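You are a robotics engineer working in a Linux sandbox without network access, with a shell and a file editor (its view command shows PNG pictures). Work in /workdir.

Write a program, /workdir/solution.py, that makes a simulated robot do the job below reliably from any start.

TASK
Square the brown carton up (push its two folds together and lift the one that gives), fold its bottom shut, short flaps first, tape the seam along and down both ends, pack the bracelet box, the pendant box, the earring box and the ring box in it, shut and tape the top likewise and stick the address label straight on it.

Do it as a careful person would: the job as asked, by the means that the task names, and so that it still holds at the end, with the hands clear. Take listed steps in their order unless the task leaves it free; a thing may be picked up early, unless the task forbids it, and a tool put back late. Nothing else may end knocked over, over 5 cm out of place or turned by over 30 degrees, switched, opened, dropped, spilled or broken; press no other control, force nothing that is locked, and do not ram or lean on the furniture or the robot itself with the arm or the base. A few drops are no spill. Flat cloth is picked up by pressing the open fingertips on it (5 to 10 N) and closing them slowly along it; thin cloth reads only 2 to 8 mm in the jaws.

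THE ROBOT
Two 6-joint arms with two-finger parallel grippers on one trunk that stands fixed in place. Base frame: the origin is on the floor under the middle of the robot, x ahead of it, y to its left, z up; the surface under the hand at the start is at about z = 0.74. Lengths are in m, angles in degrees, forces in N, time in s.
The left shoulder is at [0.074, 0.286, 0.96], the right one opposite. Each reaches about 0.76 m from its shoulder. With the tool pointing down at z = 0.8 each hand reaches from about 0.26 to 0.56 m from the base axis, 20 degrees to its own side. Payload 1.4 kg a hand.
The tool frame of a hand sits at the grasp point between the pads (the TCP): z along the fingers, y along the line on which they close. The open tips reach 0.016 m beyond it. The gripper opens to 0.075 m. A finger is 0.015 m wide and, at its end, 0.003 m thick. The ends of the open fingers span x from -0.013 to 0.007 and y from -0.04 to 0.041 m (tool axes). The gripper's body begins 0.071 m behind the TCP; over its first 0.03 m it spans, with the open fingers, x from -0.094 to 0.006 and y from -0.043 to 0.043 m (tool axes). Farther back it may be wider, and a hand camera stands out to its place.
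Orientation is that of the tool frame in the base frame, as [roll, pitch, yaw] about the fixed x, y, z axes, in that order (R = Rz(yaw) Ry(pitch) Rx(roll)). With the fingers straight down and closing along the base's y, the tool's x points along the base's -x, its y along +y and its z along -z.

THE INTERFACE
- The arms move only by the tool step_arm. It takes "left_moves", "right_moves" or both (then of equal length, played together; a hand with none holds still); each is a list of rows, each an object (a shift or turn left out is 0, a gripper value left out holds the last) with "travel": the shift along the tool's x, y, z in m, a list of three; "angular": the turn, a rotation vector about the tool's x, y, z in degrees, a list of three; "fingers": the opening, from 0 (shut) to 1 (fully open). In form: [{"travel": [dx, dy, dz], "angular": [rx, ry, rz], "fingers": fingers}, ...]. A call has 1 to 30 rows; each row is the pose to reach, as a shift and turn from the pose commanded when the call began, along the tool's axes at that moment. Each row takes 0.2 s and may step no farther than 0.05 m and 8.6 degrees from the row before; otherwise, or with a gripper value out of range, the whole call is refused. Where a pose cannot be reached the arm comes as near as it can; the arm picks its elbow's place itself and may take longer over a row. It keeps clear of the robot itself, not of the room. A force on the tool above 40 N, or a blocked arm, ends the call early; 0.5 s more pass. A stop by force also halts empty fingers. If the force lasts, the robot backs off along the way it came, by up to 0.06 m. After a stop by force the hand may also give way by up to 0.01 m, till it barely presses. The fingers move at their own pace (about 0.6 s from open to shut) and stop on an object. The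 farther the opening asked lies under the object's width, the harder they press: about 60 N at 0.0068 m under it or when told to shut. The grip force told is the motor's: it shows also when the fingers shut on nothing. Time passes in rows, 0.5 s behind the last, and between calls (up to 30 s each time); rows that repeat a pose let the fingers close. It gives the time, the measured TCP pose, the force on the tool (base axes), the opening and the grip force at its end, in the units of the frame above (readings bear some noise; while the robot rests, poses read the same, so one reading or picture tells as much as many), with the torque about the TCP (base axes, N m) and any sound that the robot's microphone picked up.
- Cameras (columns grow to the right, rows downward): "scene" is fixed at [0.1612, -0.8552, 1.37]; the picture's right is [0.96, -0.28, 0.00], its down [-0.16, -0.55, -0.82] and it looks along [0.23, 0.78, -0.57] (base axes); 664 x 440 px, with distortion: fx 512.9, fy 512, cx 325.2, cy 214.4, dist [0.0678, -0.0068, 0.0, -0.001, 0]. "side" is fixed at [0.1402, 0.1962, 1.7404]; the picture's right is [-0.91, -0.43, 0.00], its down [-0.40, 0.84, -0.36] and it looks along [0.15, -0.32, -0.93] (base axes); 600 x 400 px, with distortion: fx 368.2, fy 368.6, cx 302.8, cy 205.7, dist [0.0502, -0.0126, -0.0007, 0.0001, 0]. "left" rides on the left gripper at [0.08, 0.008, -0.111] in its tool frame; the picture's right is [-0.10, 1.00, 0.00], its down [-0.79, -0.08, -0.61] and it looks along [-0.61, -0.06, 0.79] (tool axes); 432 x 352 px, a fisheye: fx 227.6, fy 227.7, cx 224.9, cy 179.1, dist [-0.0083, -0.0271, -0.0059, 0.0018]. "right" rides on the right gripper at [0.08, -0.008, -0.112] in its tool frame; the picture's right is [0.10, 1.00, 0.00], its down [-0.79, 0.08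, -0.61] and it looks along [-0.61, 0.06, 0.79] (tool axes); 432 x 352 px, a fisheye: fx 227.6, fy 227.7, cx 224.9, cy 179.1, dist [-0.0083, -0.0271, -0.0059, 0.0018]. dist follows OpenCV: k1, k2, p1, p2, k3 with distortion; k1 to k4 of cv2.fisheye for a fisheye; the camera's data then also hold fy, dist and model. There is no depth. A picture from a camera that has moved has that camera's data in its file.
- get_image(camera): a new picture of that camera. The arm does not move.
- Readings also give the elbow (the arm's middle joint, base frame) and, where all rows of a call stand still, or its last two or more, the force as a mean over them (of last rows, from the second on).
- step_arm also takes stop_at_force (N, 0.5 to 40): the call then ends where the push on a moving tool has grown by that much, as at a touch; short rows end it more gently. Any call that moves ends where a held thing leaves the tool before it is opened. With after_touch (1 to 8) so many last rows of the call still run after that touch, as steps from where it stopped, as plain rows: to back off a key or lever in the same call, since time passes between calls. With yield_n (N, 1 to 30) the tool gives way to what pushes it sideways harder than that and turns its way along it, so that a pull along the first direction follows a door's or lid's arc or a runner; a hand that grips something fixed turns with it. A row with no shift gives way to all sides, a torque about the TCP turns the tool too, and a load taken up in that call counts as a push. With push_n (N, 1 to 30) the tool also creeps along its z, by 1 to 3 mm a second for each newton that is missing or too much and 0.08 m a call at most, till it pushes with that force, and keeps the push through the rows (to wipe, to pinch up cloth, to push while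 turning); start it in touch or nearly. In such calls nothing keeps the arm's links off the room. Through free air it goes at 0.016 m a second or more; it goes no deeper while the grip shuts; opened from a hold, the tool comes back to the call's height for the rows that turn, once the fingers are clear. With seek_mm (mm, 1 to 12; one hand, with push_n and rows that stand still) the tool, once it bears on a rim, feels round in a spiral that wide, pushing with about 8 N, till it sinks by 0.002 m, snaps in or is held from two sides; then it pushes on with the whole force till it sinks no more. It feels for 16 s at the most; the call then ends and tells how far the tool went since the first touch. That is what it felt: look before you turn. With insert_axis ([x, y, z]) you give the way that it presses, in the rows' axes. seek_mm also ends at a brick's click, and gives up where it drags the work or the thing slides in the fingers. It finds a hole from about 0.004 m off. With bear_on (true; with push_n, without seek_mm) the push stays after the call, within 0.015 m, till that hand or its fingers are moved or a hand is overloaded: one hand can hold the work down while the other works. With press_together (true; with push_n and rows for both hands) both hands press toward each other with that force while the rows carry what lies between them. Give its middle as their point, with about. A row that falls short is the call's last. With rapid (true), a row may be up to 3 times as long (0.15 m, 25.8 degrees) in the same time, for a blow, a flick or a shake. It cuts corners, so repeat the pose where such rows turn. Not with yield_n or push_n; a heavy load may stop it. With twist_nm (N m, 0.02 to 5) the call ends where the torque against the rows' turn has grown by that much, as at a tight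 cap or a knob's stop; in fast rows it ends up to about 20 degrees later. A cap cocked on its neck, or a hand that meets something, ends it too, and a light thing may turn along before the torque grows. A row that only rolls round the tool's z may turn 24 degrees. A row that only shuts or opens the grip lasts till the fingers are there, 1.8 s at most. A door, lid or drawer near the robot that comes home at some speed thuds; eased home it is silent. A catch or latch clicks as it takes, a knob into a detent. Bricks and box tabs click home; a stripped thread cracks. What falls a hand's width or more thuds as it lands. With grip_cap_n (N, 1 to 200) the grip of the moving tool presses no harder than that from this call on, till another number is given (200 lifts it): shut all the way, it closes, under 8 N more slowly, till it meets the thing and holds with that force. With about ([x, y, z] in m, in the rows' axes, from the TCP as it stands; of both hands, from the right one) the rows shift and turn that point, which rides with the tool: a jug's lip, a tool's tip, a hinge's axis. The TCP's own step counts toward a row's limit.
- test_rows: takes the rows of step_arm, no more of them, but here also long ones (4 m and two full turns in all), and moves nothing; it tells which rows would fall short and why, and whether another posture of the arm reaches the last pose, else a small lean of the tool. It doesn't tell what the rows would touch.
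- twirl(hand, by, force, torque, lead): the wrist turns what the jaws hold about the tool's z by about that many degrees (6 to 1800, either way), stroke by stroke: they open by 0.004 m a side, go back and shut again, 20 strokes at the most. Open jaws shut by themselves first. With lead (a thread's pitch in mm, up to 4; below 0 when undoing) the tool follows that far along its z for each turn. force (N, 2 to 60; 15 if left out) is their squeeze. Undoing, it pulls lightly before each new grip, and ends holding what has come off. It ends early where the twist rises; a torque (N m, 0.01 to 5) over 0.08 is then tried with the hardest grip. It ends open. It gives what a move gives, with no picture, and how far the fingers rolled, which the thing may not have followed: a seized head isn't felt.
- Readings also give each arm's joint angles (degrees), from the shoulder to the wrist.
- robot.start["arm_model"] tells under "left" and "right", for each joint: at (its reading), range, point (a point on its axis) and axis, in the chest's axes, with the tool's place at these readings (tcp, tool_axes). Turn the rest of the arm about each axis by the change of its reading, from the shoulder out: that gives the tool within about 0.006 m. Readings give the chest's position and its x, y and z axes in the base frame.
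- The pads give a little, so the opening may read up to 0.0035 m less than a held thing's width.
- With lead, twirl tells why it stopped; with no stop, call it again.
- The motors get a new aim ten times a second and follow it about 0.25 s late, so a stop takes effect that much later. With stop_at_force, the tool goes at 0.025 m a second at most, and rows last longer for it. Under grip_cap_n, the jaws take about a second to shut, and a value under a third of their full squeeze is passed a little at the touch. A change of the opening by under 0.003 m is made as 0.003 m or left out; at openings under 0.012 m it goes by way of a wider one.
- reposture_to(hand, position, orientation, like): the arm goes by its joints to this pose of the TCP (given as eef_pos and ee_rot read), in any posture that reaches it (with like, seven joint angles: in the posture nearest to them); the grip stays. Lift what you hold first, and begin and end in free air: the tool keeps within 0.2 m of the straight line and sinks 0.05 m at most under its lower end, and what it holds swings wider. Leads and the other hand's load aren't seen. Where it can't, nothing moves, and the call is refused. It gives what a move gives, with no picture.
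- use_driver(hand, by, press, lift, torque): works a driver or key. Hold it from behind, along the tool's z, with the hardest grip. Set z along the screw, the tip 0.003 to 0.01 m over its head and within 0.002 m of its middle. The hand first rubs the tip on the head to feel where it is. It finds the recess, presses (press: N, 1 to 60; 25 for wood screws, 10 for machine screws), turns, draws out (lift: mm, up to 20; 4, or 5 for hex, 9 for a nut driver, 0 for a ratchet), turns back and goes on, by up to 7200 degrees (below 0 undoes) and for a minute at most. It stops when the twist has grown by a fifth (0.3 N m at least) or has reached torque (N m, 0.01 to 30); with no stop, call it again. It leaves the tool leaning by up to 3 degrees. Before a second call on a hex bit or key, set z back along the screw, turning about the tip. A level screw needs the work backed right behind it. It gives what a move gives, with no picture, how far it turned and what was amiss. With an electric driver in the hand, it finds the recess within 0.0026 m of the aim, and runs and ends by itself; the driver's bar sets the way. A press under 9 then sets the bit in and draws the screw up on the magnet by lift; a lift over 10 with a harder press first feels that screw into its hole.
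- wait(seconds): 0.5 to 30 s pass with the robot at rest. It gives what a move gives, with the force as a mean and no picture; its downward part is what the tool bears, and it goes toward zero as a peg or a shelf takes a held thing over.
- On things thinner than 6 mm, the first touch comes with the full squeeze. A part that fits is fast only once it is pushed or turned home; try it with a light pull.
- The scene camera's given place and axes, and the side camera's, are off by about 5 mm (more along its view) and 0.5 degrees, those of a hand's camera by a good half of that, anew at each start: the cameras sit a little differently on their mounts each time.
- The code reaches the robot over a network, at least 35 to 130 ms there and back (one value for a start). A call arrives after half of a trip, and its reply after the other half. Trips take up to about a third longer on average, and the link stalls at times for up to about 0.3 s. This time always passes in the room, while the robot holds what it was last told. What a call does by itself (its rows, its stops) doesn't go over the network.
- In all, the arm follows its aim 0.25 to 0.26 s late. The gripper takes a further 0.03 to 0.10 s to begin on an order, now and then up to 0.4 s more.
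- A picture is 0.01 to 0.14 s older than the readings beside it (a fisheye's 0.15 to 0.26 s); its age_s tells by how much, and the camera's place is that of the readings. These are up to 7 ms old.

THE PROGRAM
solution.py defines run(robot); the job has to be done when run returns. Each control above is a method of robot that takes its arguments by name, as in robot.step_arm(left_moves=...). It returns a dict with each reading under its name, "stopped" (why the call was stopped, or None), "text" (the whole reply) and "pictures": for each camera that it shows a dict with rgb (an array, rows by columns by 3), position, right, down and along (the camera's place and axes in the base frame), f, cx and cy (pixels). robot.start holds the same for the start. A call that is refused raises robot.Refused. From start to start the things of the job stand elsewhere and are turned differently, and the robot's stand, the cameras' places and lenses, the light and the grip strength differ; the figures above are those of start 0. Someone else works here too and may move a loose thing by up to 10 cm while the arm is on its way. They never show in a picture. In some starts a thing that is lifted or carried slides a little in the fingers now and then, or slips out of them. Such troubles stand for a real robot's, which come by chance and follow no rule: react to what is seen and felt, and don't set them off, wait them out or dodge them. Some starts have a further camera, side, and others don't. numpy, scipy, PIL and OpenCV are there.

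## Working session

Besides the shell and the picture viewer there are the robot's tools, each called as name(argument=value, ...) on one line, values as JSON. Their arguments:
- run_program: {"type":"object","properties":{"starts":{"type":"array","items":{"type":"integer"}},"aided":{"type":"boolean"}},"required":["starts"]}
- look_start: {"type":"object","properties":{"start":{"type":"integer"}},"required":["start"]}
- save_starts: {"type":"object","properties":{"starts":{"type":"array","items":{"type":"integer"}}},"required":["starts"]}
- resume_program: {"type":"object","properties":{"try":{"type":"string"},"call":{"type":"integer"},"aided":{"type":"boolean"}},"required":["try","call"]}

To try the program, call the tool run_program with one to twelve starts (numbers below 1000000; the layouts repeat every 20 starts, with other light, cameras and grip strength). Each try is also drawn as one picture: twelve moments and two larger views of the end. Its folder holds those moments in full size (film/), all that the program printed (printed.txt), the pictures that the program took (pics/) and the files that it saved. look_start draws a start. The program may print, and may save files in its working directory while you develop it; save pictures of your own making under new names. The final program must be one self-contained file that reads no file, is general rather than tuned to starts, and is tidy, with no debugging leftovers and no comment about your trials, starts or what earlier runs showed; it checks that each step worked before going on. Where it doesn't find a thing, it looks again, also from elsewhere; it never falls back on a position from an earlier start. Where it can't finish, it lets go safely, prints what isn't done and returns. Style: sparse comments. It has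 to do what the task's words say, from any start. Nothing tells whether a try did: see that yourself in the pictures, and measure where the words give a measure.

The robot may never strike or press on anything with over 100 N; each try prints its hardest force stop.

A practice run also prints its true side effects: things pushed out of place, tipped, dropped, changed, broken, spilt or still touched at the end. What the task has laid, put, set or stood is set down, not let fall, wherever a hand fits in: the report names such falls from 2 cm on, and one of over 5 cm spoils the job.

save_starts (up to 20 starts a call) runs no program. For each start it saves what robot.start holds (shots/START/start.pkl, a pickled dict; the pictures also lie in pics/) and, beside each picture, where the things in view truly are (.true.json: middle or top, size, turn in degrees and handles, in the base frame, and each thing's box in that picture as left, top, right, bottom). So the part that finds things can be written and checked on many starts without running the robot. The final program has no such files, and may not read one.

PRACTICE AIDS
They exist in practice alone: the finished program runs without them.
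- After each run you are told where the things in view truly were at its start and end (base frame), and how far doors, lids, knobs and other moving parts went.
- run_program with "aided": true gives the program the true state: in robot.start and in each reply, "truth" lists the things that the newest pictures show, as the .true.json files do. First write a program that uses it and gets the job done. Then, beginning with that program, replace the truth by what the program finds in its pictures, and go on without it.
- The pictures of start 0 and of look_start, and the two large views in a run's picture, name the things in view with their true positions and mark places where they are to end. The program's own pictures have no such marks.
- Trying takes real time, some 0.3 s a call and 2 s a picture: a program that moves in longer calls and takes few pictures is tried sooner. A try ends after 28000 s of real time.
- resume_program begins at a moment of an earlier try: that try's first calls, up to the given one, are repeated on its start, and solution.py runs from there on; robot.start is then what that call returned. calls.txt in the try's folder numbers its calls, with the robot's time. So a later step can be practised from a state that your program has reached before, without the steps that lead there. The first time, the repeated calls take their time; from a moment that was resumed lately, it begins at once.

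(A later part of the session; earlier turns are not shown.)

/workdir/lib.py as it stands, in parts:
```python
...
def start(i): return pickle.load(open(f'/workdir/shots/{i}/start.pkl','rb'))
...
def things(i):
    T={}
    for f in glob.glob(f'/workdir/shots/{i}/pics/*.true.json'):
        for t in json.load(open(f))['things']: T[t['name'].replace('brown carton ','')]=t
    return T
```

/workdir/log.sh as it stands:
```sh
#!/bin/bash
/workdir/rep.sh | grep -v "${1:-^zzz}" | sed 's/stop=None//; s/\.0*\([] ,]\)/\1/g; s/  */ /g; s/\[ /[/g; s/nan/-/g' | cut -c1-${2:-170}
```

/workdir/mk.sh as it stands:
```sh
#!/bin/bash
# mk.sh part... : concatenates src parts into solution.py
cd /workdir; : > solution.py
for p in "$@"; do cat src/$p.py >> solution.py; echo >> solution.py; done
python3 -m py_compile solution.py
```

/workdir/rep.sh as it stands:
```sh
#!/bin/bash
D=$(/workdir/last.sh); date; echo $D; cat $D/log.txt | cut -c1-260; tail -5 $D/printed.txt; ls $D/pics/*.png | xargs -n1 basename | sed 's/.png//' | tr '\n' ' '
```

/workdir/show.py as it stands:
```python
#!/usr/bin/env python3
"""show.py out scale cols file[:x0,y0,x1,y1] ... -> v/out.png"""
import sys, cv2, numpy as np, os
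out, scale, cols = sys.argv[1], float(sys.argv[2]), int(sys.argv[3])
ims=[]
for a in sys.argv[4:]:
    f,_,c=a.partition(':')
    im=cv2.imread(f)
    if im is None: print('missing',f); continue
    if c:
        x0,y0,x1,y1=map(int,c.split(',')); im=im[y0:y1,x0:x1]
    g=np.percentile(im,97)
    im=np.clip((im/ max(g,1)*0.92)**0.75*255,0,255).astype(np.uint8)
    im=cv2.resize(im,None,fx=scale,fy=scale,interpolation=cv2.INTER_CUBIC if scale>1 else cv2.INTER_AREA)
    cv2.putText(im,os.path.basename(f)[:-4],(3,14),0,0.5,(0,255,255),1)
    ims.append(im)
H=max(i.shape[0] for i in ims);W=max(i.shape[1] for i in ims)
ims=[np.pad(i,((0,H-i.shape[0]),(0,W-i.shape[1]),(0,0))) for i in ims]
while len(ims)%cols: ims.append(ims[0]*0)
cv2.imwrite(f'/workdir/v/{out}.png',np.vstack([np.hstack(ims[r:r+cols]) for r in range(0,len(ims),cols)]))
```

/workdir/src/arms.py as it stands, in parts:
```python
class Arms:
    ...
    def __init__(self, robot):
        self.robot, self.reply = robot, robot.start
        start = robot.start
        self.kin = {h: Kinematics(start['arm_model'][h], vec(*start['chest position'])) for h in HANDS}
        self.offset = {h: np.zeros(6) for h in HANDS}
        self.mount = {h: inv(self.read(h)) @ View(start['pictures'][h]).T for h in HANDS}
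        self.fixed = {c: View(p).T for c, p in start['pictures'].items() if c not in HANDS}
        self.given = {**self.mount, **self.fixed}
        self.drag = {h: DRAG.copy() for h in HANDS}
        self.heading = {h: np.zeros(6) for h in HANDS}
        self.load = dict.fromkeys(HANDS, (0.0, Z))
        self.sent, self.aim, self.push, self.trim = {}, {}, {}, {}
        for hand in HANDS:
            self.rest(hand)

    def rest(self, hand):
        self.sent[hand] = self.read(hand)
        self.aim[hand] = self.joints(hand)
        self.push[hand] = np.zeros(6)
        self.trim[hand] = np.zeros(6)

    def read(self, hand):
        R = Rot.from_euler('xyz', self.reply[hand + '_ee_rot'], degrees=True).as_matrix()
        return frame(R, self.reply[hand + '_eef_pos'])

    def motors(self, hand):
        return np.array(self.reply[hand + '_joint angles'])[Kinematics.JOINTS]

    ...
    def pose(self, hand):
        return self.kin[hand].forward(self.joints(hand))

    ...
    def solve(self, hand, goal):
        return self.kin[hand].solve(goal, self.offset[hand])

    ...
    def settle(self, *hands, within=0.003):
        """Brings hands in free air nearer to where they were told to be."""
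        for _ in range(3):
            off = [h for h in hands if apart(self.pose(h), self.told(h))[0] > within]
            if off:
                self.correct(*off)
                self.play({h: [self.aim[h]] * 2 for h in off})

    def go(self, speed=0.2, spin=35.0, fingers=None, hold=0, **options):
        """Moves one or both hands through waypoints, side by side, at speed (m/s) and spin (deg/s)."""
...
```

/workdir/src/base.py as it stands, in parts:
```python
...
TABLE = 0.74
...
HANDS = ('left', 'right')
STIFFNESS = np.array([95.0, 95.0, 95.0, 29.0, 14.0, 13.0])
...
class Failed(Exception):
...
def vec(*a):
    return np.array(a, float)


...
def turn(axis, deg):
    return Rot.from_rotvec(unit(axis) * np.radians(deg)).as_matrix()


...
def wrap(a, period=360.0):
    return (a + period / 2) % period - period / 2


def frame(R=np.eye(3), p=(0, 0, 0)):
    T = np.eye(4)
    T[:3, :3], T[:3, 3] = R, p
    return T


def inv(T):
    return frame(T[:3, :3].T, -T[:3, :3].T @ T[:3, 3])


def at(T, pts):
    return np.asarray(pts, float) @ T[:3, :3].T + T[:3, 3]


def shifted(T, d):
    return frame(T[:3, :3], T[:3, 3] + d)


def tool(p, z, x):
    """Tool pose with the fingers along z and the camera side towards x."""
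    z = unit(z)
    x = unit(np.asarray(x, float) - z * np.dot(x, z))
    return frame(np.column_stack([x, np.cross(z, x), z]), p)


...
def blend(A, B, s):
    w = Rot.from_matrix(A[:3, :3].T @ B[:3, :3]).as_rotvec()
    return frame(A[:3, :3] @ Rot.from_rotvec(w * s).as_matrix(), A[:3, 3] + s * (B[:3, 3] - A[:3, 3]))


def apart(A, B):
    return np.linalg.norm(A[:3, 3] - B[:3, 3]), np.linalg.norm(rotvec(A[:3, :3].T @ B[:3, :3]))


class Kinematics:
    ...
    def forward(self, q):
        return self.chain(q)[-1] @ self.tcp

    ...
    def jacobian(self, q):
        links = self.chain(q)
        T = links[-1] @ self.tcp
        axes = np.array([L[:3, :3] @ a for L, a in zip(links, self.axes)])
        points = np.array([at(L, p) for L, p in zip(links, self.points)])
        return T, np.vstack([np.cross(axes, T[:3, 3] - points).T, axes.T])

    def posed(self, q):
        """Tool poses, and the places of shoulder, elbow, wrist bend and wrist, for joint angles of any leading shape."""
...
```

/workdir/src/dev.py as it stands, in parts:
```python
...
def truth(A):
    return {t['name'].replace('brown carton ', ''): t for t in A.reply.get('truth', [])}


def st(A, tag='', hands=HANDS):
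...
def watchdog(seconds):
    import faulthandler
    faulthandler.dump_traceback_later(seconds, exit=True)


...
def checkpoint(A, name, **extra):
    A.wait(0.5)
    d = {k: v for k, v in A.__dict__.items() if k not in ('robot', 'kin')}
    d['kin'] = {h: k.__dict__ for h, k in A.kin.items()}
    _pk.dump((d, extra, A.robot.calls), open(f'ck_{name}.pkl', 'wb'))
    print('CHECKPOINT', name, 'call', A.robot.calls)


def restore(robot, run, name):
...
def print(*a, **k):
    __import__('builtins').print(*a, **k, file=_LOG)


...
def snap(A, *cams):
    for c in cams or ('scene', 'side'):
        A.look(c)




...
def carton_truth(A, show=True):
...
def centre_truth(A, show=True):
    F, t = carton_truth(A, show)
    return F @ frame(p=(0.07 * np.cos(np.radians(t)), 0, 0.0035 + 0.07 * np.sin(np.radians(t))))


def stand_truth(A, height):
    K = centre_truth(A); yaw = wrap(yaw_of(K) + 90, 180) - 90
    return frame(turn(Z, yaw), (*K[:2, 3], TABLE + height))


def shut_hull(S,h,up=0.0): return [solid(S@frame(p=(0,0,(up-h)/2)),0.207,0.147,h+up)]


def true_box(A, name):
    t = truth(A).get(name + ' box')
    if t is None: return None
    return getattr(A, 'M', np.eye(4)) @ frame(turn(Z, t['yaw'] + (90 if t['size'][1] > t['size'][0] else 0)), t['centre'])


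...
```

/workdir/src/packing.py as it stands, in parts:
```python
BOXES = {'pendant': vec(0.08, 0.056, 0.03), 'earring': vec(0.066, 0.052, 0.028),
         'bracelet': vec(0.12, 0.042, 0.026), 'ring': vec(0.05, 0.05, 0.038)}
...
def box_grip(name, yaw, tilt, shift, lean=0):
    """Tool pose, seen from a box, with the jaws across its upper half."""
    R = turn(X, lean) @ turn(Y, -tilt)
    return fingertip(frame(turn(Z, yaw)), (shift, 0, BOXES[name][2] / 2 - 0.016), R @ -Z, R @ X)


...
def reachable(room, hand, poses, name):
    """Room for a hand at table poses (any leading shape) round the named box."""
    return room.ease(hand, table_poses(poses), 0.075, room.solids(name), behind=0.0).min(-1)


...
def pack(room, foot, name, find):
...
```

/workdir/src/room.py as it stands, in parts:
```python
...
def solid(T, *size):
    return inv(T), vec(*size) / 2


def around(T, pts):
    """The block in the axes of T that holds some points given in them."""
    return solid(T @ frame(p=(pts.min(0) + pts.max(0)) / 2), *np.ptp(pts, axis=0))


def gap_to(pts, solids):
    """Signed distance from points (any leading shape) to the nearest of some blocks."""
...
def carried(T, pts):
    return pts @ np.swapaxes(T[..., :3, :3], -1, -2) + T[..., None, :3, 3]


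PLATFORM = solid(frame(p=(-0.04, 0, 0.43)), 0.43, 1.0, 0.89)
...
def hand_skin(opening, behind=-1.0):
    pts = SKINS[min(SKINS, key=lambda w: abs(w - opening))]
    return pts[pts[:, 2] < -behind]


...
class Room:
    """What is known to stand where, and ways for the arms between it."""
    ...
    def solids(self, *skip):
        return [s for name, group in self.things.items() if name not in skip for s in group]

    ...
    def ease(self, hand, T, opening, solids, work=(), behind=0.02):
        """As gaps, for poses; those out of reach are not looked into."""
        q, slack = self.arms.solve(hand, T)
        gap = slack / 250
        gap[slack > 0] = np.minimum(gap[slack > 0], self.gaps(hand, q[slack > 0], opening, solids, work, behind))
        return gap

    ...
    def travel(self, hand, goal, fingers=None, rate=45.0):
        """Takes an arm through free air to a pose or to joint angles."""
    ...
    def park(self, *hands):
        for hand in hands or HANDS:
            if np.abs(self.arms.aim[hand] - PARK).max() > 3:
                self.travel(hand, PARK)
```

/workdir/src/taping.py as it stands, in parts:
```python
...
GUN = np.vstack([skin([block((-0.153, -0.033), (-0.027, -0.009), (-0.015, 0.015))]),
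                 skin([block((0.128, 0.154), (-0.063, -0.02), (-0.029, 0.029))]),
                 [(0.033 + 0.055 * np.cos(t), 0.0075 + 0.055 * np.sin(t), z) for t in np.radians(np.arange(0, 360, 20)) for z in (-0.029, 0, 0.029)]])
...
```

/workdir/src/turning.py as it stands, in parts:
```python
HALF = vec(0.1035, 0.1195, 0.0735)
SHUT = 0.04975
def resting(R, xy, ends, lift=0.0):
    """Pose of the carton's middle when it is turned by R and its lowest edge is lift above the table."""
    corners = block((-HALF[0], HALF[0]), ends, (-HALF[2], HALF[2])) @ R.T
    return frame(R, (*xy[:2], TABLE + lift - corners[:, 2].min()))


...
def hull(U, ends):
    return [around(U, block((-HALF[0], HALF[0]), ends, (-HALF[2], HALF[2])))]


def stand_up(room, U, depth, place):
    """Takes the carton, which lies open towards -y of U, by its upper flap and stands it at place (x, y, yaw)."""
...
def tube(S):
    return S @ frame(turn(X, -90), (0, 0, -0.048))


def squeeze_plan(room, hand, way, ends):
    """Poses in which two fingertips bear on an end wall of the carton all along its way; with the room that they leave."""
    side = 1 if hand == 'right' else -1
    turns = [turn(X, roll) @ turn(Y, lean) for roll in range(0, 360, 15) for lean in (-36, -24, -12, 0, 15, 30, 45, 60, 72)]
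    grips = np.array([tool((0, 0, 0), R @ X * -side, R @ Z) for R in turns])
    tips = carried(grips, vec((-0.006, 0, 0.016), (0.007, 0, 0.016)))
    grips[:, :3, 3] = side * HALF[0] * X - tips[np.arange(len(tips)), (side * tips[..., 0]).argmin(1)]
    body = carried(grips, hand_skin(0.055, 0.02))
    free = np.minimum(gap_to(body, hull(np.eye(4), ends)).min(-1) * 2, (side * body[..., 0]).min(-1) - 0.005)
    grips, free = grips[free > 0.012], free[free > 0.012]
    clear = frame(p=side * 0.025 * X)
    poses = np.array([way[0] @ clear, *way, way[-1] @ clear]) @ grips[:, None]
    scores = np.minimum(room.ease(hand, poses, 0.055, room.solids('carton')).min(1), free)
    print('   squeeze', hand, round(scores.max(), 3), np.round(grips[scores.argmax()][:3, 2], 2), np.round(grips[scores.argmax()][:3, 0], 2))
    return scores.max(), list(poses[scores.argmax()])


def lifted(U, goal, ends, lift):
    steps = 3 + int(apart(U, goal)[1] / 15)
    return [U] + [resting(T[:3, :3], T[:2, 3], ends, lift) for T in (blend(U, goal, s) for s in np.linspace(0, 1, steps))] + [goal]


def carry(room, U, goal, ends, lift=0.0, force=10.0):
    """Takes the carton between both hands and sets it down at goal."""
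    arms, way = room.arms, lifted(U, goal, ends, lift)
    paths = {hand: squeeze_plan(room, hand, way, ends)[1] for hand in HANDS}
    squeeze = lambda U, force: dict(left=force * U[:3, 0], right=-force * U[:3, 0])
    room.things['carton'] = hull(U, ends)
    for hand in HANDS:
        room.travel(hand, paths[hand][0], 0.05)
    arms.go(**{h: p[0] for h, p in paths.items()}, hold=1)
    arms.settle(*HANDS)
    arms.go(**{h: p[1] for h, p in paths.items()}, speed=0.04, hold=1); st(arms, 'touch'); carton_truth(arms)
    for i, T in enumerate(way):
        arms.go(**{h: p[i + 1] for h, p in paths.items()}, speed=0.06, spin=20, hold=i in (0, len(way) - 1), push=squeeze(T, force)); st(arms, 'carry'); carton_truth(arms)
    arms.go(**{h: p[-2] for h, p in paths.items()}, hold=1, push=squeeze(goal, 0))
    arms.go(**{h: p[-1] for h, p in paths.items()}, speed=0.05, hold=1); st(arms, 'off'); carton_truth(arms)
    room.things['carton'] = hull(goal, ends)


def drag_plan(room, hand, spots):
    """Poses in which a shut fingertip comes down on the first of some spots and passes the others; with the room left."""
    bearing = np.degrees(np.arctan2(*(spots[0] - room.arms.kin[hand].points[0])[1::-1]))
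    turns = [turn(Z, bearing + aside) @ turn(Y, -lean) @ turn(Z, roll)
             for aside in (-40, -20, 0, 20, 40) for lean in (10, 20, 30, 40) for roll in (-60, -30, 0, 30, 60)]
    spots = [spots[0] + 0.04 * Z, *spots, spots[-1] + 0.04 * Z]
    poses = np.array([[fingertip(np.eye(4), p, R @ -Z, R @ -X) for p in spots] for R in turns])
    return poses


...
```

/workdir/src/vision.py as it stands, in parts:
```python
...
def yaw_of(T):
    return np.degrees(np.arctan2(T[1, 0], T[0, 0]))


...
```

resume_program(try="060_start17", call=336, aided=true)

```text
start 17: the program ran to its end; ended at 606 s after 25 calls; force stops 0; side effects: parcel right is still touched; parcel left is still touched; parcel left bottom is still touched; parcel back bottom is still touched; picture: runs/066_start17/film.png
truly, at the start (base frame, m): brown carton middle [0.468, -0.131, 0.742], turned -91.0 degrees; bracelet box middle [0.666, -0.05, 0.753], turned 44.0 degrees; brown carton inside top [0.426, -0.131, 0.813], turned -91.0 degrees; pendant box middle [0.543, 0.116, 0.755], turned 130.0 degrees; earring box middle [0.398, 0.126, 0.754], turned -22.0 degrees; ring box middle [0.356, 0.236, 0.759], turned -83.0 degrees; address label middle [0.639, 0.101, 0.815], turned -88.0 degrees; brown carton front bottom flap middle [0.384, -0.13, 0.742], turned to 0.0 degrees (shut 90.0, open 0.0); brown carton left bottom flap middle [0.389, -0.1, 0.748], turned to 0.0 degrees (shut 90.0, open 0.0); brown carton back bottom flap middle [0.382, -0.27, 0.751], turned to 0.0 degrees (shut 90.0, open 0.0); care box middle [0.475, 0.455, 0.755], turned -90.0 degrees; brown carton left wall middle [0.469, -0.101, 0.748], turned to 2.0 degrees (shut 90.0, open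 0.0); brown carton right bottom flap middle [0.386, -0.3, 0.744], turned to -0.0 degrees (shut 90.0, open 0.0); brown carton back wall middle [0.466, -0.271, 0.751], turned to 178.0 degrees (shut 90.0, open 0.0); brown carton right wall middle [0.466, -0.302, 0.744], turned to 2.0 degrees (shut 90.0, open 0.0); brown carton left top flap middle [0.549, -0.103, 0.748], turned to 0.0 degrees (shut 90.0, open 0.0)
truly, at the end (base frame, m): brown carton middle [0.307, -0.186, 0.859], turned -70.0 degrees; bracelet box middle [0.666, -0.05, 0.753], turned 44.0 degrees; brown carton inside top [0.374, -0.161, 0.901], turned -70.0 degrees; pendant box middle [0.543, 0.116, 0.755], turned 130.0 degrees; earring box middle [0.398, 0.126, 0.754], turned -22.0 degrees; ring box middle [0.356, 0.236, 0.759], turned -83.0 degrees; address label middle [0.639, 0.101, 0.815], turned -88.0 degrees; brown carton right wall middle [0.411, -0.259, 0.859], turned to 87.3 degrees (shut 90.0, open 0.0); brown carton left bottom flap middle [0.351, -0.102, 0.903], turned to 89.8 degrees (shut 90.0, open 0.0); brown carton left wall middle [0.34, -0.068, 0.859], turned to 87.3 degrees (shut 90.0, open 0.0); brown carton right bottom flap middle [0.4, -0.225, 0.903], turned to 89.8 degrees (shut 90.0, open 0.0); brown carton right top flap middle [0.411, -0.259, 0.779], turned to -0.0 degrees (shut 90.0, open 0.0); brown carton back bottom flap middle [0.41, -0.154, 0.907], turned to 90.1 degrees (shut 90.0, open 0.0); brown carton front bottom flap middle [0.34, -0.173, 0.907], turned to 90.1 degrees (shut 90.0, open 0.0); brown carton left top flap middle [0.34, -0.068, 0.779], turned to -0.0 degrees (shut 90.0, open 0.0); brown carton back wall middle [0.444, -0.142, 0.859], turned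 to 92.7 degrees (shut 90.0, open 0.0)
truly, parts that move: brown carton front bottom flap turns from 90 (shut) to 0 (open) degrees: 0 at the start, 0 to 90.1 on the way, 90.1 at the end; brown carton left bottom flap turns from 90 (shut) to 0 (open) degrees: 0 at the start, 0 to 89.9 on the way, 89.8 at the end; brown carton back bottom flap turns from 90 (shut) to 0 (open) degrees: 0 at the start, 0 to 90.2 on the way, 90.1 at the end; brown carton left wall turns from 90 (shut) to 0 (open) degrees: 2 at the start, 2 to 87.3 on the way, 87.3 at the end; brown carton right bottom flap turns from 90 (shut) to 0 (open) degrees: -0 at the start, -0 to 89.9 on the way, 89.8 at the end; brown carton back wall turns from 90 (shut) to 0 (open) degrees: 178 at the start, 92.7 to 178 on the way, 92.7 at the end; brown carton right wall turns from 90 (shut) to 0 (open) degrees: 2 at the start, 2 to 87.3 on the way, 87.3 at the end; brown carton left top flap turns from 90 (shut) to 0 (open) degrees: 0 at the start, 0 to 0 on the way, -0 at the end
```

```bash
cd /workdir; ./log.sh route 220 | sed 's/skew.*//'
```

```text
/workdir/runs/066_start17
 carton c[0.39 -0.153 0.859] rpy[-89.9 0 -77.2] 
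 squeeze left 0.031 [0.91 0.35 0.2 ] [-0.41 0.79 0.46]
 squeeze right 0.018 [-0.81 0.15 0.57] [-0.59 -0.21 -0.78]
 [386 -149 859] [-90 -0 -75] [-101 22 -17 -99 -2 27] [109 27 -3 110 -21 11] [1 8 -6] [6 -12 -5] [2.6 -2.4 -1.1 -5.9 -3.1 1.3] [2.8 -1.3 1.7 0.6 -1 0.9]
shift [393 -150 876] [-88 -3 -77] [-101 8 -23 -99 -15 21] [107 26 -1 109 -23 12] [-4 9 -7] [2 -7 -5] [1.8 -3 -2.2 -5 -5.6 -0.4] [2.1 -0.9 -0.1 5.2 0.8 -0.9]
shift [452 -150 879] [-89 -3 -77] [-101 15 -23 -99 -9 21] [108 25 -3 109 -24 10] [-8 12 1] [-4 -3 3] [1.8 -0.3 -2 -5.5 -6.9 -0.2] [3.2 1.7 0.1 0.7 -0.7 2.1]
shift [389 -148 900] [-90 -3 -78] [-102 16 -18 -100 -7 26] [107 27 -1 108 -22 12] [6 5 -4] [6 -8 -4] [3 -3.1 0.3 -6.3 -2.8 1.4] [1.8 -1.5 2 2.3 -2.1 0.6]
shift [387 -148 878] [-90 -2 -78] [-102 16 -21 -100 -7 23] [107 27 -2 109 -22 11] [1 9 4] [2 -7 2] [2.5 -0.3 -0.2 -9.3 -3.1 1.3] [1.9 0.7 1.7 0.6 -1.9 1.9]
MISS right -0.1 [-24 43 107 40 3 -7]
10 [392 -147 875] [-81 -3 -79] [-102 10 -23 -100 -14 21] [108 26 -1 109 -22 12] [1 9 5] [-2 -0 3] [3.1 -0.3 -0.3 -8.2 -3.2 -1.1] [1.8 2.4 -1.5 7.3 -1.6 -5.1]
MISS right -100.9 [-24 72 93 -191 1 -155]
 TEXT 350 right hand out of reach, approached as far as the arm can: row 9 (row 9: joint 4, 5 at its end (1 is at the shoulder); short by 0.007 m and 4 degrees) / the right forearm leant on something, up to 14 N
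20 [406 -160 859] [-90 -0 -64] [-101 -25 -20 -92 -61 14] [129 -18 12 157 -47 42] [-0 4 5] [-5 7 10] [-0 0 0 0 0 0.1] [-0 0.2 -0.3 0.5 -0 -0.3]
MISS right -0.1 [-24 43 107 40 3 -7]
 TEXT 351 the right forearm leant on something, up to 20 N
10 [393 -158 859] [-90 -0 -68] [-99 -21 -21 -91 -54 15] [105 3 -10 108 -47 -6] [-4 8 -1] [12 -10 -2] [-0.2 -1.3 -1.3 -0.5 -0.8 1.7] [2.8 -2.3 1 8.6 2.4 -7.8]
0 [388 -160 859] [-90 -0 -68] [-99 -26 -11 -90 -53 30] [106 3 -7 111 -46 5] [-6 12 -2] [7 -7 -2] [0.1 -1.5 -2.9 -0.3 -2.9 3.2] [2.8 -4.3 1.9 5.2 3.3 -1.5]
-10 [386 -162 859] [-90 -0 -68] [-100 -35 -13 -89 -54 32] [108 3 -7 113 -42 14] [-6 11 -2] [6 -9 -2] [0.2 -0.9 -2.3 -1.5 -1.5 3 ] [3.4 -5.1 3.6 2.5 2.3 0.8]
-14 [385 -161 859] [-90 0 -69] [-99 -39 -15 -88 -55 31] [107 4 -7 113 -40 16] [-11 16 6] [6 -10 -4] [0.4 1.5 -2.3 -1 -0.4 3 ] [3.4 -5.3 3.2 3.6 2.8 0.2]
-16 [385 -162 859] [-90 0 -69] [-100 -39 -16 -89 -54 30] [107 4 -7 113 -39 17] [-9 15 8] [9 -14 -3] [0.1 1.6 -1 -0.1 1.7 3.4] [3.4 -5.1 4.5 4.3 2.8 0.4]
-17 [384 -161 859] [-90 -0 -69] [-99 -40 -16 -88 -54 31] [107 4 -7 114 -39 18] [-10 15 7] [8 -13 -2] [0.1 1.7 -1.3 0.4 1.9 3.7] [3.5 -5 4.3 4.4 2.7 0.1]
-18 [383 -162 859] [-90 -0 -69] [-99 -43 -15 -88 -55 32] [107 4 -7 113 -38 19] [-12 19 8] [9 -12 -1] [0.3 1.8 -2.6 -0.4 1.9 2.1] [3.5 -4.9 4.2 4.3 2.9 -1.3]
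-19 [383 -162 859] [-90 -0 -69] [-99 -43 -16 -88 -55 31] [107 4 -7 113 -38 20] [-7 14 9] [9 -14 -3] [-0 1.9 -1 0.1 1.7 2 ] [3.5 -4.9 4.2 4.4 2.9 -0.7]
-20 [384 -161 859] [-90 -0 -69] [-99 -43 -16 -88 -54 31] [106 11 -15 112 -30 14] [-8 15 7] [4 -13 -3] [-0.1 2 -1.4 0.6 1.3 2.5] [3.5 -4.9 4 3.7 0.2 0.9]
-22 [386 -160 859] [-90 -0 -69] [-97 -46 -15 -87 -55 33] [106 13 -19 112 -27 11] [-11 19 8] [4 -12 -3] [0.3 1.9 -2.3 -0.7 1.5 2.2] [3.7 -4.8 3.3 4.6 -0.1 1 ]
-25 [386 -160 859] [-90 -0 -69] [-97 -48 -12 -87 -55 37] [106 9 -19 112 -29 13] [-12 18 7] [3 -12 -1] [0.4 2.1 -1.9 -1 0.7 1.8] [3.6 -4.7 3.9 3.5 0.1 1.7]
396_side 
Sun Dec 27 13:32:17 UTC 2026
```

```bash
cd /workdir; cat > t.py <<'E'
exec(open('lib.py').read())
for p in ('turning','folding','taping','packing'): exec(open(f'src/{p}.py').read())
class R0: start=start(0); Refused=Exception
A,e=restore(R0,'060_start17','turned'); room=Room(A); print=P
S=e['S']; U=tube(S); ends=(-SHUT,0.1195)
goal=resting(turn(Z,-90)@turn(X,-180),(0.43,-0.14),ends)
way=lifted(U,goal,ends,0.045)
for h,sg in (('left',1),('right',-1)):
    p=squeeze_plan(room,h,way,ends)[1]; P(A.offset[h])
    for i,T in enumerate(p[1:6]):
        q,r=A.solve(h,T); _,J=A.kin[h].jacobian(q)
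        m=q-A.offset[h]+np.degrees(J.T@np.r_[15*sg*way[i][:3,0],0,0,0]/STIFFNESS)
        Tm=A.kin[h].forward(m); pts=at(Tm,hand_skin(0.05)); l=A.kin[h].posed(m)[1]
        P(np.round(q),np.round(m),round(r),np.round(Tm[:3,3],3),'minx',round(pts[:,0].min(),3),'plat',round(gap_to(pts,[PLATFORM]).min(),3),'wrist',np.round(l[4],3))
E
python3 t.py | sed 's/np.float64//g' | cut -c1-260
```

```text
   squeeze left 0.031 [0.91 0.35 0.2 ] [-0.41  0.79  0.46]
[-1.2465  0.3513 -0.5477  0.5665 -0.4467  2.692 ]
[ 45.  23. 142. -53.  71. -40.] [ 48.  22. 140. -57.  68. -42.] 32 [ 0.35  -0.075  0.897] minx 0.222 plat 0.094 wrist [0.276 0.061 0.971]
[ 45.  13. 140. -41.  71. -40.] [ 48.  12. 138. -45.  68. -42.] 34 [ 0.348 -0.073  0.939] minx 0.22 plat 0.116 wrist [0.274 0.063 1.015]
[ 40.  11. 132. -26.  63. -34.] [ 44.  10. 131. -30.  59. -36.] 42 [ 0.356 -0.069  0.951] minx 0.255 plat 0.136 wrist [0.303 0.068 1.041]
[ 36.  12. 124. -14.  54. -29.] [ 40.  12. 123. -17.  51. -31.] 51 [ 0.365 -0.065  0.956] minx 0.284 plat 0.153 wrist [0.334 0.072 1.056]
[ 32.  17. 115.  -3.  46. -25.] [ 36.  16. 114.  -7.  44. -27.] 44 [ 0.373 -0.062  0.955] minx 0.314 plat 0.168 wrist [0.367 0.075 1.059]
   squeeze right 0.018 [-0.81  0.15  0.57] [-0.59 -0.21 -0.78]
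[ 0.9386 -0.4398  0.0191 -2.5997  1.1272 -0.1816]
[-23.  46. 108.  34.   9.   4.] [-21.  47. 110.  38.   7.   5.] 6 [ 0.4   -0.255  0.862] minx 0.255 plat 0.083 wrist [ 0.383 -0.426  0.868]
[-23.  39. 108.  41.   9.   4.] [-21.  40. 109.  46.   7.   5.] 6 [ 0.402 -0.255  0.907] minx 0.257 plat 0.104 wrist [ 0.385 -0.427  0.914]
[-23.  36. 107.  43.  14.  16.] [-21.  36. 108.  47.  12.  17.] 11 [ 0.404 -0.253  0.922] minx 0.268 plat 0.142 wrist [ 0.389 -0.424  0.935]
[-22.  34. 105.  48.  19.  25.] [-20.  35. 106.  52.  17.  25.] 16 [ 0.407 -0.251  0.932] minx 0.284 plat 0.175 wrist [ 0.393 -0.422  0.952]
[-22.  35. 102.  54.  24.  32.] [-19.  35. 103.  58.  21.  33.] 21 [ 0.41  -0.249  0.936] minx 0.305 plat 0.18 wrist [ 0.399 -0.419  0.962]
```

```bash
cd /workdir; cat > src/x.py <<'E'
def run(robot):
    watchdog(600)
    A,e=restore(robot,'060_start17','turned'); room=Room(A); H=0.1675
    def see(up):
        snap(A,'side'); S=stand_truth(A,H); room.things['carton']=shut_hull(S,H,up); return S
    ends=(-SHUT,0.1195)
    force=15
    S=see(0); U=tube(S)
    goal=resting(turn(Z,-90)@turn(X,-180),(0.43,-0.14),ends)
    way=lifted(U,goal,ends,0.02)
    paths={h:squeeze_plan(room,h,way,ends)[1] for h in HANDS}
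    grips={h:inv(U)@paths[h][1] for h in HANDS}
    sq=lambda U,f: dict(left=f*U[:3,0],right=-f*U[:3,0])
    def rel(tag=''):
        K=centre_truth(A,False); print(tag,np.round(K[:3,3]*1000),np.round(Rot.from_matrix(K[:3,:3]).as_euler('xyz',degrees=True)),*[np.round(at(inv(K)@A.pose(h),[(0,-.025,.016),(0,.025,.016)])*1000).ravel() for h in HANDS], np.round(A.force('left')),np.round(A.force('right')), *[np.round(A.kin[h].solve(A.sent[h])[0]-A.motors(h),1) for h in HANDS])
        return K
    for h in HANDS: room.travel(h,paths[h][0],0.05)
    A.settle(*HANDS)
    A.go(**{h:p[1] for h,p in paths.items()},speed=0.04,hold=1)
    to=lambda T,**k: A.go(**{h:T@g for h,g in grips.items()},speed=0.06,spin=20,push=sq(T,force),**k)
    to(U,hold=1); rel()
    V=shifted(U,0.035*Z); to(V)
    for a in (-10,-13,-15,-16,-17,-18,-19,-20,-21,-22,-24,-26,-30,-35,-40):
        to(V@frame(turn(X,a)))
        if rel(a)[2,3]<0.87: break
    snap(A,'left','right','side','scene')
E
./mk.sh base arms vision survey room carton turning folding taping packing dev x
```

```text
(no output)
```

resume_program(try="060_start17", call=336, aided=true)

```text
start 17: the program ran to its end; ended at 587 s after 15 calls; force stops 0; side effects: parcel right is still touched; parcel left is still touched; parcel back bottom is still touched; picture: runs/067_start17/film.png
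truly, at the start (base frame, m): brown carton middle [0.468, -0.131, 0.742], turned -91.0 degrees; bracelet box middle [0.666, -0.05, 0.753], turned 44.0 degrees; brown carton inside top [0.426, -0.131, 0.813], turned -91.0 degrees; pendant box middle [0.543, 0.116, 0.755], turned 130.0 degrees; earring box middle [0.398, 0.126, 0.754], turned -22.0 degrees; ring box middle [0.356, 0.236, 0.759], turned -83.0 degrees; address label middle [0.639, 0.101, 0.815], turned -88.0 degrees; brown carton front bottom flap middle [0.384, -0.13, 0.742], turned to 0.0 degrees (shut 90.0, open 0.0); brown carton left bottom flap middle [0.389, -0.1, 0.748], turned to 0.0 degrees (shut 90.0, open 0.0); brown carton back bottom flap middle [0.382, -0.27, 0.751], turned to 0.0 degrees (shut 90.0, open 0.0); care box middle [0.475, 0.455, 0.755], turned -90.0 degrees; brown carton left wall middle [0.469, -0.101, 0.748], turned to 2.0 degrees (shut 90.0, open 0.0); brown carton right bottom flap middle [0.386, -0.3, 0.744], turned to -0.0 degrees (shut 90.0, open 0.0); brown carton back wall middle [0.466, -0.271, 0.751], turned to 178.0 degrees (shut 90.0, open 0.0); brown carton right wall middle [0.466, -0.302, 0.744], turned to 2.0 degrees (shut 90.0, open 0.0); brown carton left top flap middle [0.549, -0.103, 0.748], turned to 0.0 degrees (shut 90.0, open 0.0)
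truly, at the end (base frame, m): brown carton middle [0.305, -0.17, 0.865], turned -77.0 degrees; bracelet box middle [0.666, -0.05, 0.753], turned 44.0 degrees; brown carton inside top [0.375, -0.156, 0.907], turned -77.0 degrees; pendant box middle [0.543, 0.116, 0.755], turned 130.0 degrees; earring box middle [0.398, 0.126, 0.754], turned -22.0 degrees; ring box middle [0.356, 0.236, 0.759], turned -83.0 degrees; address label middle [0.639, 0.101, 0.815], turned -88.0 degrees; brown carton left wall middle [0.352, -0.058, 0.871], turned to 87.3 degrees (shut 90.0, open 0.0); brown carton right wall middle [0.399, -0.256, 0.858], turned to 87.3 degrees (shut 90.0, open 0.0); brown carton right bottom flap middle [0.392, -0.224, 0.905], turned to 89.9 degrees (shut 90.0, open 0.0); brown carton left bottom flap middle [0.359, -0.096, 0.913], turned to 89.9 degrees (shut 90.0, open 0.0); brown carton left top flap middle [0.351, -0.053, 0.792], turned to -0.0 degrees (shut 90.0, open 0.0); brown carton right top flap middle [0.398, -0.251, 0.779], turned to -0.0 degrees (shut 90.0, open 0.0); brown carton back bottom flap middle [0.411, -0.155, 0.913], turned to 90.2 degrees (shut 90.0, open 0.0); brown carton front bottom flap middle [0.34, -0.165, 0.913], turned to 90.1 degrees (shut 90.0, open 0.0); brown carton back wall middle [0.446, -0.143, 0.865], turned to 92.7 degrees (shut 90.0, open 0.0)
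truly, parts that move: brown carton front bottom flap turns from 90 (shut) to 0 (open) degrees: 0 at the start, 0 to 90.1 on the way, 90.1 at the end; brown carton left bottom flap turns from 90 (shut) to 0 (open) degrees: 0 at the start, 0 to 89.9 on the way, 89.9 at the end; brown carton back bottom flap turns from 90 (shut) to 0 (open) degrees: 0 at the start, 0 to 90.2 on the way, 90.2 at the end; brown carton left wall turns from 90 (shut) to 0 (open) degrees: 2 at the start, 2 to 87.3 on the way, 87.3 at the end; brown carton right bottom flap turns from 90 (shut) to 0 (open) degrees: -0 at the start, -0 to 89.9 on the way, 89.9 at the end; brown carton back wall turns from 90 (shut) to 0 (open) degrees: 178 at the start, 92.7 to 178 on the way, 92.7 at the end; brown carton right wall turns from 90 (shut) to 0 (open) degrees: 2 at the start, 2 to 87.3 on the way, 87.3 at the end; brown carton left top flap turns from 90 (shut) to 0 (open) degrees: 0 at the start, 0 to 0 on the way, -0 at the end
```

```bash
cd /workdir; ./log.sh route 220 | sed 's/skew.*//'; p=$(ls -d runs/* | tail -1)/pics; ./show.py a 1 2 $(ls $p/*.png | tail -4)
```

```text
/workdir/runs/067_start17
 carton c[0.39 -0.153 0.859] rpy[-89.9 0 -77.2] 
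 squeeze left 0.031 [0.91 0.35 0.2 ] [-0.41 0.79 0.46]
 squeeze right 0.018 [-0.81 0.15 0.57] [-0.59 -0.21 -0.78]
 [391 -149 859] [-90 0 -75] [-101 21 -22 -99 -3 22] [109 23 -5 110 -25 8] [4 6 -5] [0 -4 4] [2.7 -2.4 -1.2 -5.2 -2.8 1.4] [2.7 1.6 0.5 0.6 -1.1 0.5]
-10 [393 -150 883] [-100 -2 -77] [-101 11 -25 -99 -13 19] [108 23 -5 109 -25 8] [-4 7 -7] [1 -7 -6] [1.6 -2.9 -2.2 -5.4 -4.8 1.9] [2.6 -1.2 -0.2 4.5 0.1 0.6]
-13 [394 -152 885] [-102 -2 -76] [-102 8 -21 -100 -16 23] [107 22 -4 108 -26 8] [-5 7 -6] [2 -5 -2] [1.7 -2.7 -2 -6.9 -5.1 1.9] [2 -1.2 0.9 3.6 0.2 1.6]
-15 [385 -153 865] [-90 3 -75] [-101 -7 -17 -99 -20 31] [106 -11 -4 104 -54 21] [-2 6 -4] [4 -9 -4] [1.4 -2.6 -0.8 -6 -4.1 1.9] [2 -1.2 0.4 3.6 0.4 1 ]
396_side 407_left 408_right 409_side 410_scene 
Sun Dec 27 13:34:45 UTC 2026
```

```bash
cd /workdir; python3 - <<'E'
s=open('src/turning.py').read()
a=s.index('def squeeze_plan'); b=s.index('def drag_plan')
s=s[:a]+'''def squeeze_plan(room, hand, way, ends):
    """Poses in which two fingertips bear on an end wall, beside its tape, all along the carton's way; with the room left."""
    side = 1 if hand == 'right' else -1
    turns = [turn(X, roll) @ turn(Y, lean) for roll in range(0, 360, 15) for lean in (-36, -24, -12, 0, 15, 30, 45, 60)]
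    grips = np.array([tool((0, 0, 0), R @ X * -side, R @ Z) for R in turns])
    tips = carried(grips, vec((-0.006, 0, 0.016), (0.007, 0, 0.016)))
    grips[:, :3, 3] = vec(side * HALF[0], 0, -0.047) - tips[np.arange(len(tips)), (side * tips[..., 0]).argmin(1)]
    body = carried(grips, hand_skin(0.03, 0.02))
    free = np.minimum(gap_to(body, hull(np.eye(4), ends)).min(-1) * 2, (side * body[..., 0]).min(-1) - 0.005)
    grips, free = grips[free > 0.012], free[free > 0.012]
    clear = frame(p=side * 0.025 * X)
    poses = np.array([way[0] @ clear, *way, way[-1] @ clear]) @ grips[:, None]
    bent = (90 - np.abs(room.arms.solve(hand, poses)[0][..., 4] - 90).max(1) - 12) / 500
    scores = np.min([room.ease(hand, poses, 0.03, room.solids('carton')).min(1), free, bent], 0)
    print('   squeeze', hand, round(scores.max(), 3), np.round(grips[scores.argmax()][:3, 2], 2), np.round(grips[scores.argmax()][:3, 0], 2))
    return scores.max(), list(poses[scores.argmax()])


def lifted(U, goal, ends, lift):
    steps = 3 + int(apart(U, goal)[1] / 15)
    return [U] + [resting(T[:3, :3], T[:2, 3], ends, lift) for T in (blend(U, goal, s) for s in np.linspace(0, 1, steps))] + [goal]


def carry(room, U, goal, ends, lift=0.0, force=14.0):
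    """Takes the carton between both hands and sets it down at goal."""
    arms, way = room.arms, lifted(U, goal, ends, lift)
    paths = {hand: squeeze_plan(room, hand, way, ends)[1] for hand in HANDS}
    squeeze = lambda U, force: dict(left=force * U[:3, 0], right=-force * U[:3, 0])
    room.things['carton'] = hull(U, ends)
    for hand in HANDS:
        room.travel(hand, paths[hand][0], 0.022)
    arms.go(**{h: p[0] for h, p in paths.items()}, hold=1)
    arms.settle(*HANDS)
    arms.go(**{h: p[1] for h, p in paths.items()}, speed=0.04, hold=1); st(arms, 'touch'); carton_truth(arms)
    for i, T in enumerate(way):
        arms.go(**{h: p[i + 1] for h, p in paths.items()}, speed=0.06, spin=20, hold=i in (0, len(way) - 1), push=squeeze(T, force)); carton_truth(arms)
    arms.go(**{h: p[-2] for h, p in paths.items()}, hold=1, push=squeeze(goal, 0))
    arms.go(**{h: p[-1] for h, p in paths.items()}, speed=0.05, hold=1); st(arms, 'off'); carton_truth(arms)
    room.things['carton'] = hull(goal, ends)


'''+s[b:]
open('src/turning.py','w').write(s)
s=open('src/arms.py').read()
s=s.replace("""                    self.rest(hand)
                return stop
""","""                    self.rest(hand)
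                raise Failed(stop)
""")
open('src/arms.py','w').write(s)
E
cat > src/x.py <<'E'
def run(robot):
    watchdog(1500)
    A,e=restore(robot,'060_start17','turned'); room=Room(A); H=0.1675
    def see(up):
        snap(A,'side'); S=stand_truth(A,H); room.things['carton']=shut_hull(S,H,up); return S
    def find(name):
        snap(A,'side'); B=true_box(A,name); room.things[name]=[solid(B,*BOXES[name])]; return B
    S=see(0)
    for n in BOXES: find(n)
    t=truth(A)['address label']; L=A.M@frame(turn(Z,t['yaw']+90),t['centre'])
    room.things['feeder']=[solid(L@frame(p=(0.02,0,-0.0375)),0.142,0.12,0.075)]
    room.things['gun']=[around(A.M@frame(turn(Z,21),(0.509,-0.485,0.769)),GUN)]
    ends=(-SHUT,0.1195)
    goal=resting(turn(Z,-90)@turn(X,-180),(0.43,-0.14),ends)
    carry(room,tube(S),goal,ends,0.015); room.park(); snap(A,'side','scene'); K=centre_truth(A); checkpoint(A,'lying')
    assert K[2,3]<0.83
    U=frame(turn(Z,wrap(yaw_of(K)+90,180)-90),K[:3,3])
    stand_up(room,U,SHUT,(0.36,-0.15,-65)); H=0.0995; S=see(0.072); checkpoint(A,'open')
    for n in BOXES:
        S=see(0.072)
        pack(room,frame(S[:3,:3],(*S[:2,3],TABLE)),n,find); room.park()
    S=see(0.072); checkpoint(A,'packed')
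E
cat > t.py <<'E'
exec(open('lib.py').read())
for p in ('turning','folding','taping','packing'): exec(open(f'src/{p}.py').read())
class R0: start=start(0); Refused=Exception
A,e=restore(R0,'060_start17','turned'); room=Room(A); print=P
ends=(-SHUT,0.1195)
for x0,y0,yaw0,x1,y1,yaw1 in ((.39,-.153,-77,.43,-.14,-90),(.39,-.14,-90,.43,-.14,-90),(.42,-.1,-90,.45,-.1,-90),(.42,-.05,-90,.45,-.05,-90),(.36,-.1,-90,.40,-.1,-90),(.4,-.15,-60,.43,-.15,-75),(.4,-.15,-40,.43,-.15,-80)):
    U=tube(frame(turn(Z,yaw0),(x0,y0,TABLE+.1675))); way=lifted(U,resting(turn(Z,yaw1)@turn(X,-180),(x1,y1),ends),ends,0.015); P(x0,y0,yaw0)
    for h in HANDS: squeeze_plan(room,h,way,ends)
B=frame(turn(Z,44),(0.666,-0.05,0.753))
for yaw in (0,180):
  for lean in (-24,-12,0,12,24): P(yaw,lean,np.round(reachable(room,'right',B@np.array([box_grip('bracelet',yaw,t,s,lean) for t in (-60,-50,-40,40,50,60) for s in (-0.03,0.03)]),'bracelet'),3))
E
python3 t.py | sed 's/np.float64//g' | cut -c1-260
```

```text
0.39 -0.153 -77
   squeeze left 0.01 [0.91 0.29 0.29] [-0.41  0.65  0.65]
   squeeze right -0.003 [-0.81  0.15  0.57] [-0.59 -0.21 -0.78]
0.39 -0.14 -90
   squeeze left 0.028 [0.81 0.29 0.51] [-0.59  0.4   0.7 ]
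   squeeze right -0.006 [-0.81  0.15  0.57] [-0.59 -0.21 -0.78]
0.42 -0.1 -90
   squeeze left 0.029 [0.81 0.29 0.51] [-0.59  0.4   0.7 ]
   squeeze right 0.006 [-0.81  0.15  0.57] [-0.59 -0.21 -0.78]
0.42 -0.05 -90
   squeeze left 0.05 [0.71 0.35 0.61] [ 0.71 -0.35 -0.61]
   squeeze right 0.001 [-0.81  0.15  0.57] [-0.59 -0.21 -0.78]
0.36 -0.1 -90
   squeeze left 0.026 [0.81 0.42 0.42] [-0.59  0.57  0.57]
   squeeze right -0.002 [-0.81  0.29  0.51] [-0.59 -0.4  -0.7 ]
0.4 -0.15 -60
   squeeze left 0.02 [0.98 0.2  0.05] [-0.21  0.94  0.25]
   squeeze right -0.115 [-0.5  -0.    0.87] [0.87 0.   0.5 ]
0.4 -0.15 -40
   squeeze left -0.025 [0.81 0.29 0.51] [-0.59  0.4   0.7 ]
   squeeze right -0.193 [-0.81  0.29  0.51] [-0.59 -0.4  -0.7 ]
0 -24 [-1.136 -1.427 -0.971 -1.25  -0.793 -1.059 -0.114 -0.121 -0.11  -0.117 -0.111 -0.117]
0 -12 [-1.168 -1.458 -1.008 -1.287 -0.837 -1.101 -0.136 -0.145 -0.139 -0.147 -0.146 -0.154]
0 0 [-1.21  -1.5   -1.059 -1.337 -0.896 -1.16  -0.155 -0.166 -0.166 -0.176 -0.182 -0.19 ]
0 12 [-1.261 -1.551 -1.121 -1.399 -0.967 -1.232 -0.172 -0.185 -0.193 -0.204 -0.217 -0.227]
0 24 [-1.318 -1.608 -1.19  -1.469 -1.048 -1.313 -0.187 -0.202 -0.219 -0.233 -0.246 -0.235]
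180 -24 [-0.024 -0.024 -0.089 -0.004 -0.226 -0.062 -1.582 -1.293 -1.701 -1.401 -1.794 -1.488]
180 -12 [-0.022 -0.022 -0.036  0.005 -0.162  0.004 -1.519 -1.23  -1.653 -1.354 -1.763 -1.456]
180 0 [-0.019 -0.019  0.009  0.009 -0.101  0.018 -1.465 -1.176 -1.612 -1.313 -1.736 -1.43 ]
180 12 [-0.022 -0.022  0.005  0.005 -0.046  0.008 -1.422 -1.133 -1.581 -1.282 -1.717 -1.41 ]
180 24 [-0.024 -0.024 -0.004 -0.004 -0.002 -0.002 -1.393 -1.103 -1.561 -1.261 -1.705 -1.398]
```

```bash
cd /workdir; sed -i 's/for lean in (-36, -24, -12, 0, 15, 30, 45, 60)\]/for lean in range(-60, 73, 12)]/; s/.max(1) - 12) \/ 500/.max(1) - 4) \/ 500/' src/turning.py; python3 t.py | head -15 | cut -c1-200; ./mk.sh base arms vision survey room carton turning folding taping packing dev x
```

```text
0.39 -0.153 -77
   squeeze left 0.026 [0.91 0.29 0.29] [-0.41  0.65  0.65]
   squeeze right 0.024 [-0.5   0.22  0.84] [-0.87 -0.13 -0.48]
0.39 -0.14 -90
   squeeze left 0.028 [0.81 0.29 0.51] [-0.59  0.4   0.7 ]
   squeeze right 0.012 [-0.67  0.19  0.72] [-0.74 -0.17 -0.65]
0.42 -0.1 -90
   squeeze left 0.029 [0.81 0.29 0.51] [-0.59  0.4   0.7 ]
   squeeze right 0.022 [-0.81  0.15  0.57] [-0.59 -0.21 -0.78]
0.42 -0.05 -90
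   squeeze left 0.044 [0.81 0.29 0.51] [ 0.59 -0.4  -0.7 ]
   squeeze right 0.016 [-0.91  0.11  0.39] [-0.41 -0.24 -0.88]
0.36 -0.1 -90
   squeeze left 0.029 [0.81 0.42 0.42] [-0.59  0.57  0.57]
   squeeze right 0.008 [-0.81  0.15  0.57] [-0.59 -0.21 -0.78]
```

resume_program(try="060_start17", call=336, aided=true)

```text
start 17: the program crashed; ended at 605 s after 30 calls; force stops 0; side effects: none; picture: runs/068_start17/film.png
truly, at the start (base frame, m): brown carton middle [0.468, -0.131, 0.742], turned -91.0 degrees; bracelet box middle [0.666, -0.05, 0.753], turned 44.0 degrees; brown carton inside top [0.426, -0.131, 0.813], turned -91.0 degrees; pendant box middle [0.543, 0.116, 0.755], turned 130.0 degrees; earring box middle [0.398, 0.126, 0.754], turned -22.0 degrees; ring box middle [0.356, 0.236, 0.759], turned -83.0 degrees; address label middle [0.639, 0.101, 0.815], turned -88.0 degrees; brown carton front bottom flap middle [0.384, -0.13, 0.742], turned to 0.0 degrees (shut 90.0, open 0.0); brown carton left bottom flap middle [0.389, -0.1, 0.748], turned to 0.0 degrees (shut 90.0, open 0.0); brown carton back bottom flap middle [0.382, -0.27, 0.751], turned to 0.0 degrees (shut 90.0, open 0.0); care box middle [0.475, 0.455, 0.755], turned -90.0 degrees; brown carton left wall middle [0.469, -0.101, 0.748], turned to 2.0 degrees (shut 90.0, open 0.0); brown carton right bottom flap middle [0.386, -0.3, 0.744], turned to -0.0 degrees (shut 90.0, open 0.0); brown carton back wall middle [0.466, -0.271, 0.751], turned to 178.0 degrees (shut 90.0, open 0.0); brown carton right wall middle [0.466, -0.302, 0.744], turned to 2.0 degrees (shut 90.0, open 0.0); brown carton left top flap middle [0.549, -0.103, 0.748], turned to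 0.0 degrees (shut 90.0, open 0.0)
truly, at the end (base frame, m): brown carton middle [0.326, -0.16, 0.859], turned -91.0 degrees; bracelet box middle [0.666, -0.05, 0.753], turned 44.0 degrees; brown carton inside top [0.398, -0.162, 0.901], turned -91.0 degrees; pendant box middle [0.543, 0.116, 0.755], turned 130.0 degrees; earring box middle [0.398, 0.126, 0.754], turned -22.0 degrees; ring box middle [0.356, 0.236, 0.759], turned -83.0 degrees; address label middle [0.639, 0.101, 0.815], turned -88.0 degrees; brown carton right wall middle [0.395, -0.267, 0.859], turned to 87.3 degrees (shut 90.0, open 0.0); brown carton right bottom flap middle [0.398, -0.231, 0.903], turned to 90.0 degrees (shut 90.0, open 0.0); brown carton front bottom flap middle [0.362, -0.161, 0.907], turned to 90.1 degrees (shut 90.0, open 0.0); brown carton right top flap middle [0.395, -0.267, 0.779], turned to 0.5 degrees (shut 90.0, open 0.0); brown carton back bottom flap middle [0.434, -0.169, 0.907], turned to 90.3 degrees (shut 90.0, open 0.0); care box middle [0.475, 0.455, 0.755], turned -90.0 degrees; brown carton back wall middle [0.469, -0.17, 0.859], turned to 92.7 degrees (shut 90.0, open 0.0); brown carton front top flap middle [0.327, -0.16, 0.775], turned to 1.4 degrees (shut 90.0, open 0.0); brown carton left bottom flap middle [0.398, -0.099, 0.903], turned to 90.1 degrees (shut 90.0, open 0.0)
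truly, parts that move: brown carton front bottom flap turns from 90 (shut) to 0 (open) degrees: 0 at the start, 0 to 90.1 on the way, 90.1 at the end; brown carton left bottom flap turns from 90 (shut) to 0 (open) degrees: 0 at the start, 0 to 90.1 on the way, 90.1 at the end; brown carton back bottom flap turns from 90 (shut) to 0 (open) degrees: 0 at the start, 0 to 90.4 on the way, 90.3 at the end; brown carton left wall turns from 90 (shut) to 0 (open) degrees: 2 at the start, 2 to 87.3 on the way, 87.3 at the end; brown carton right bottom flap turns from 90 (shut) to 0 (open) degrees: -0 at the start, -0 to 90 on the way, 90 at the end; brown carton back wall turns from 90 (shut) to 0 (open) degrees: 178 at the start, 92.7 to 178 on the way, 92.7 at the end; brown carton right wall turns from 90 (shut) to 0 (open) degrees: 2 at the start, 2 to 87.3 on the way, 87.3 at the end; brown carton left top flap turns from 90 (shut) to 0 (open) degrees: 0 at the start, 0 to 0 on the way, 0 at the end
Traceback (most recent call last):
  File "solution.py", line 1434, in run
    assert K[2,3]<0.83
           ^^^^^^^^^^^
AssertionError
```

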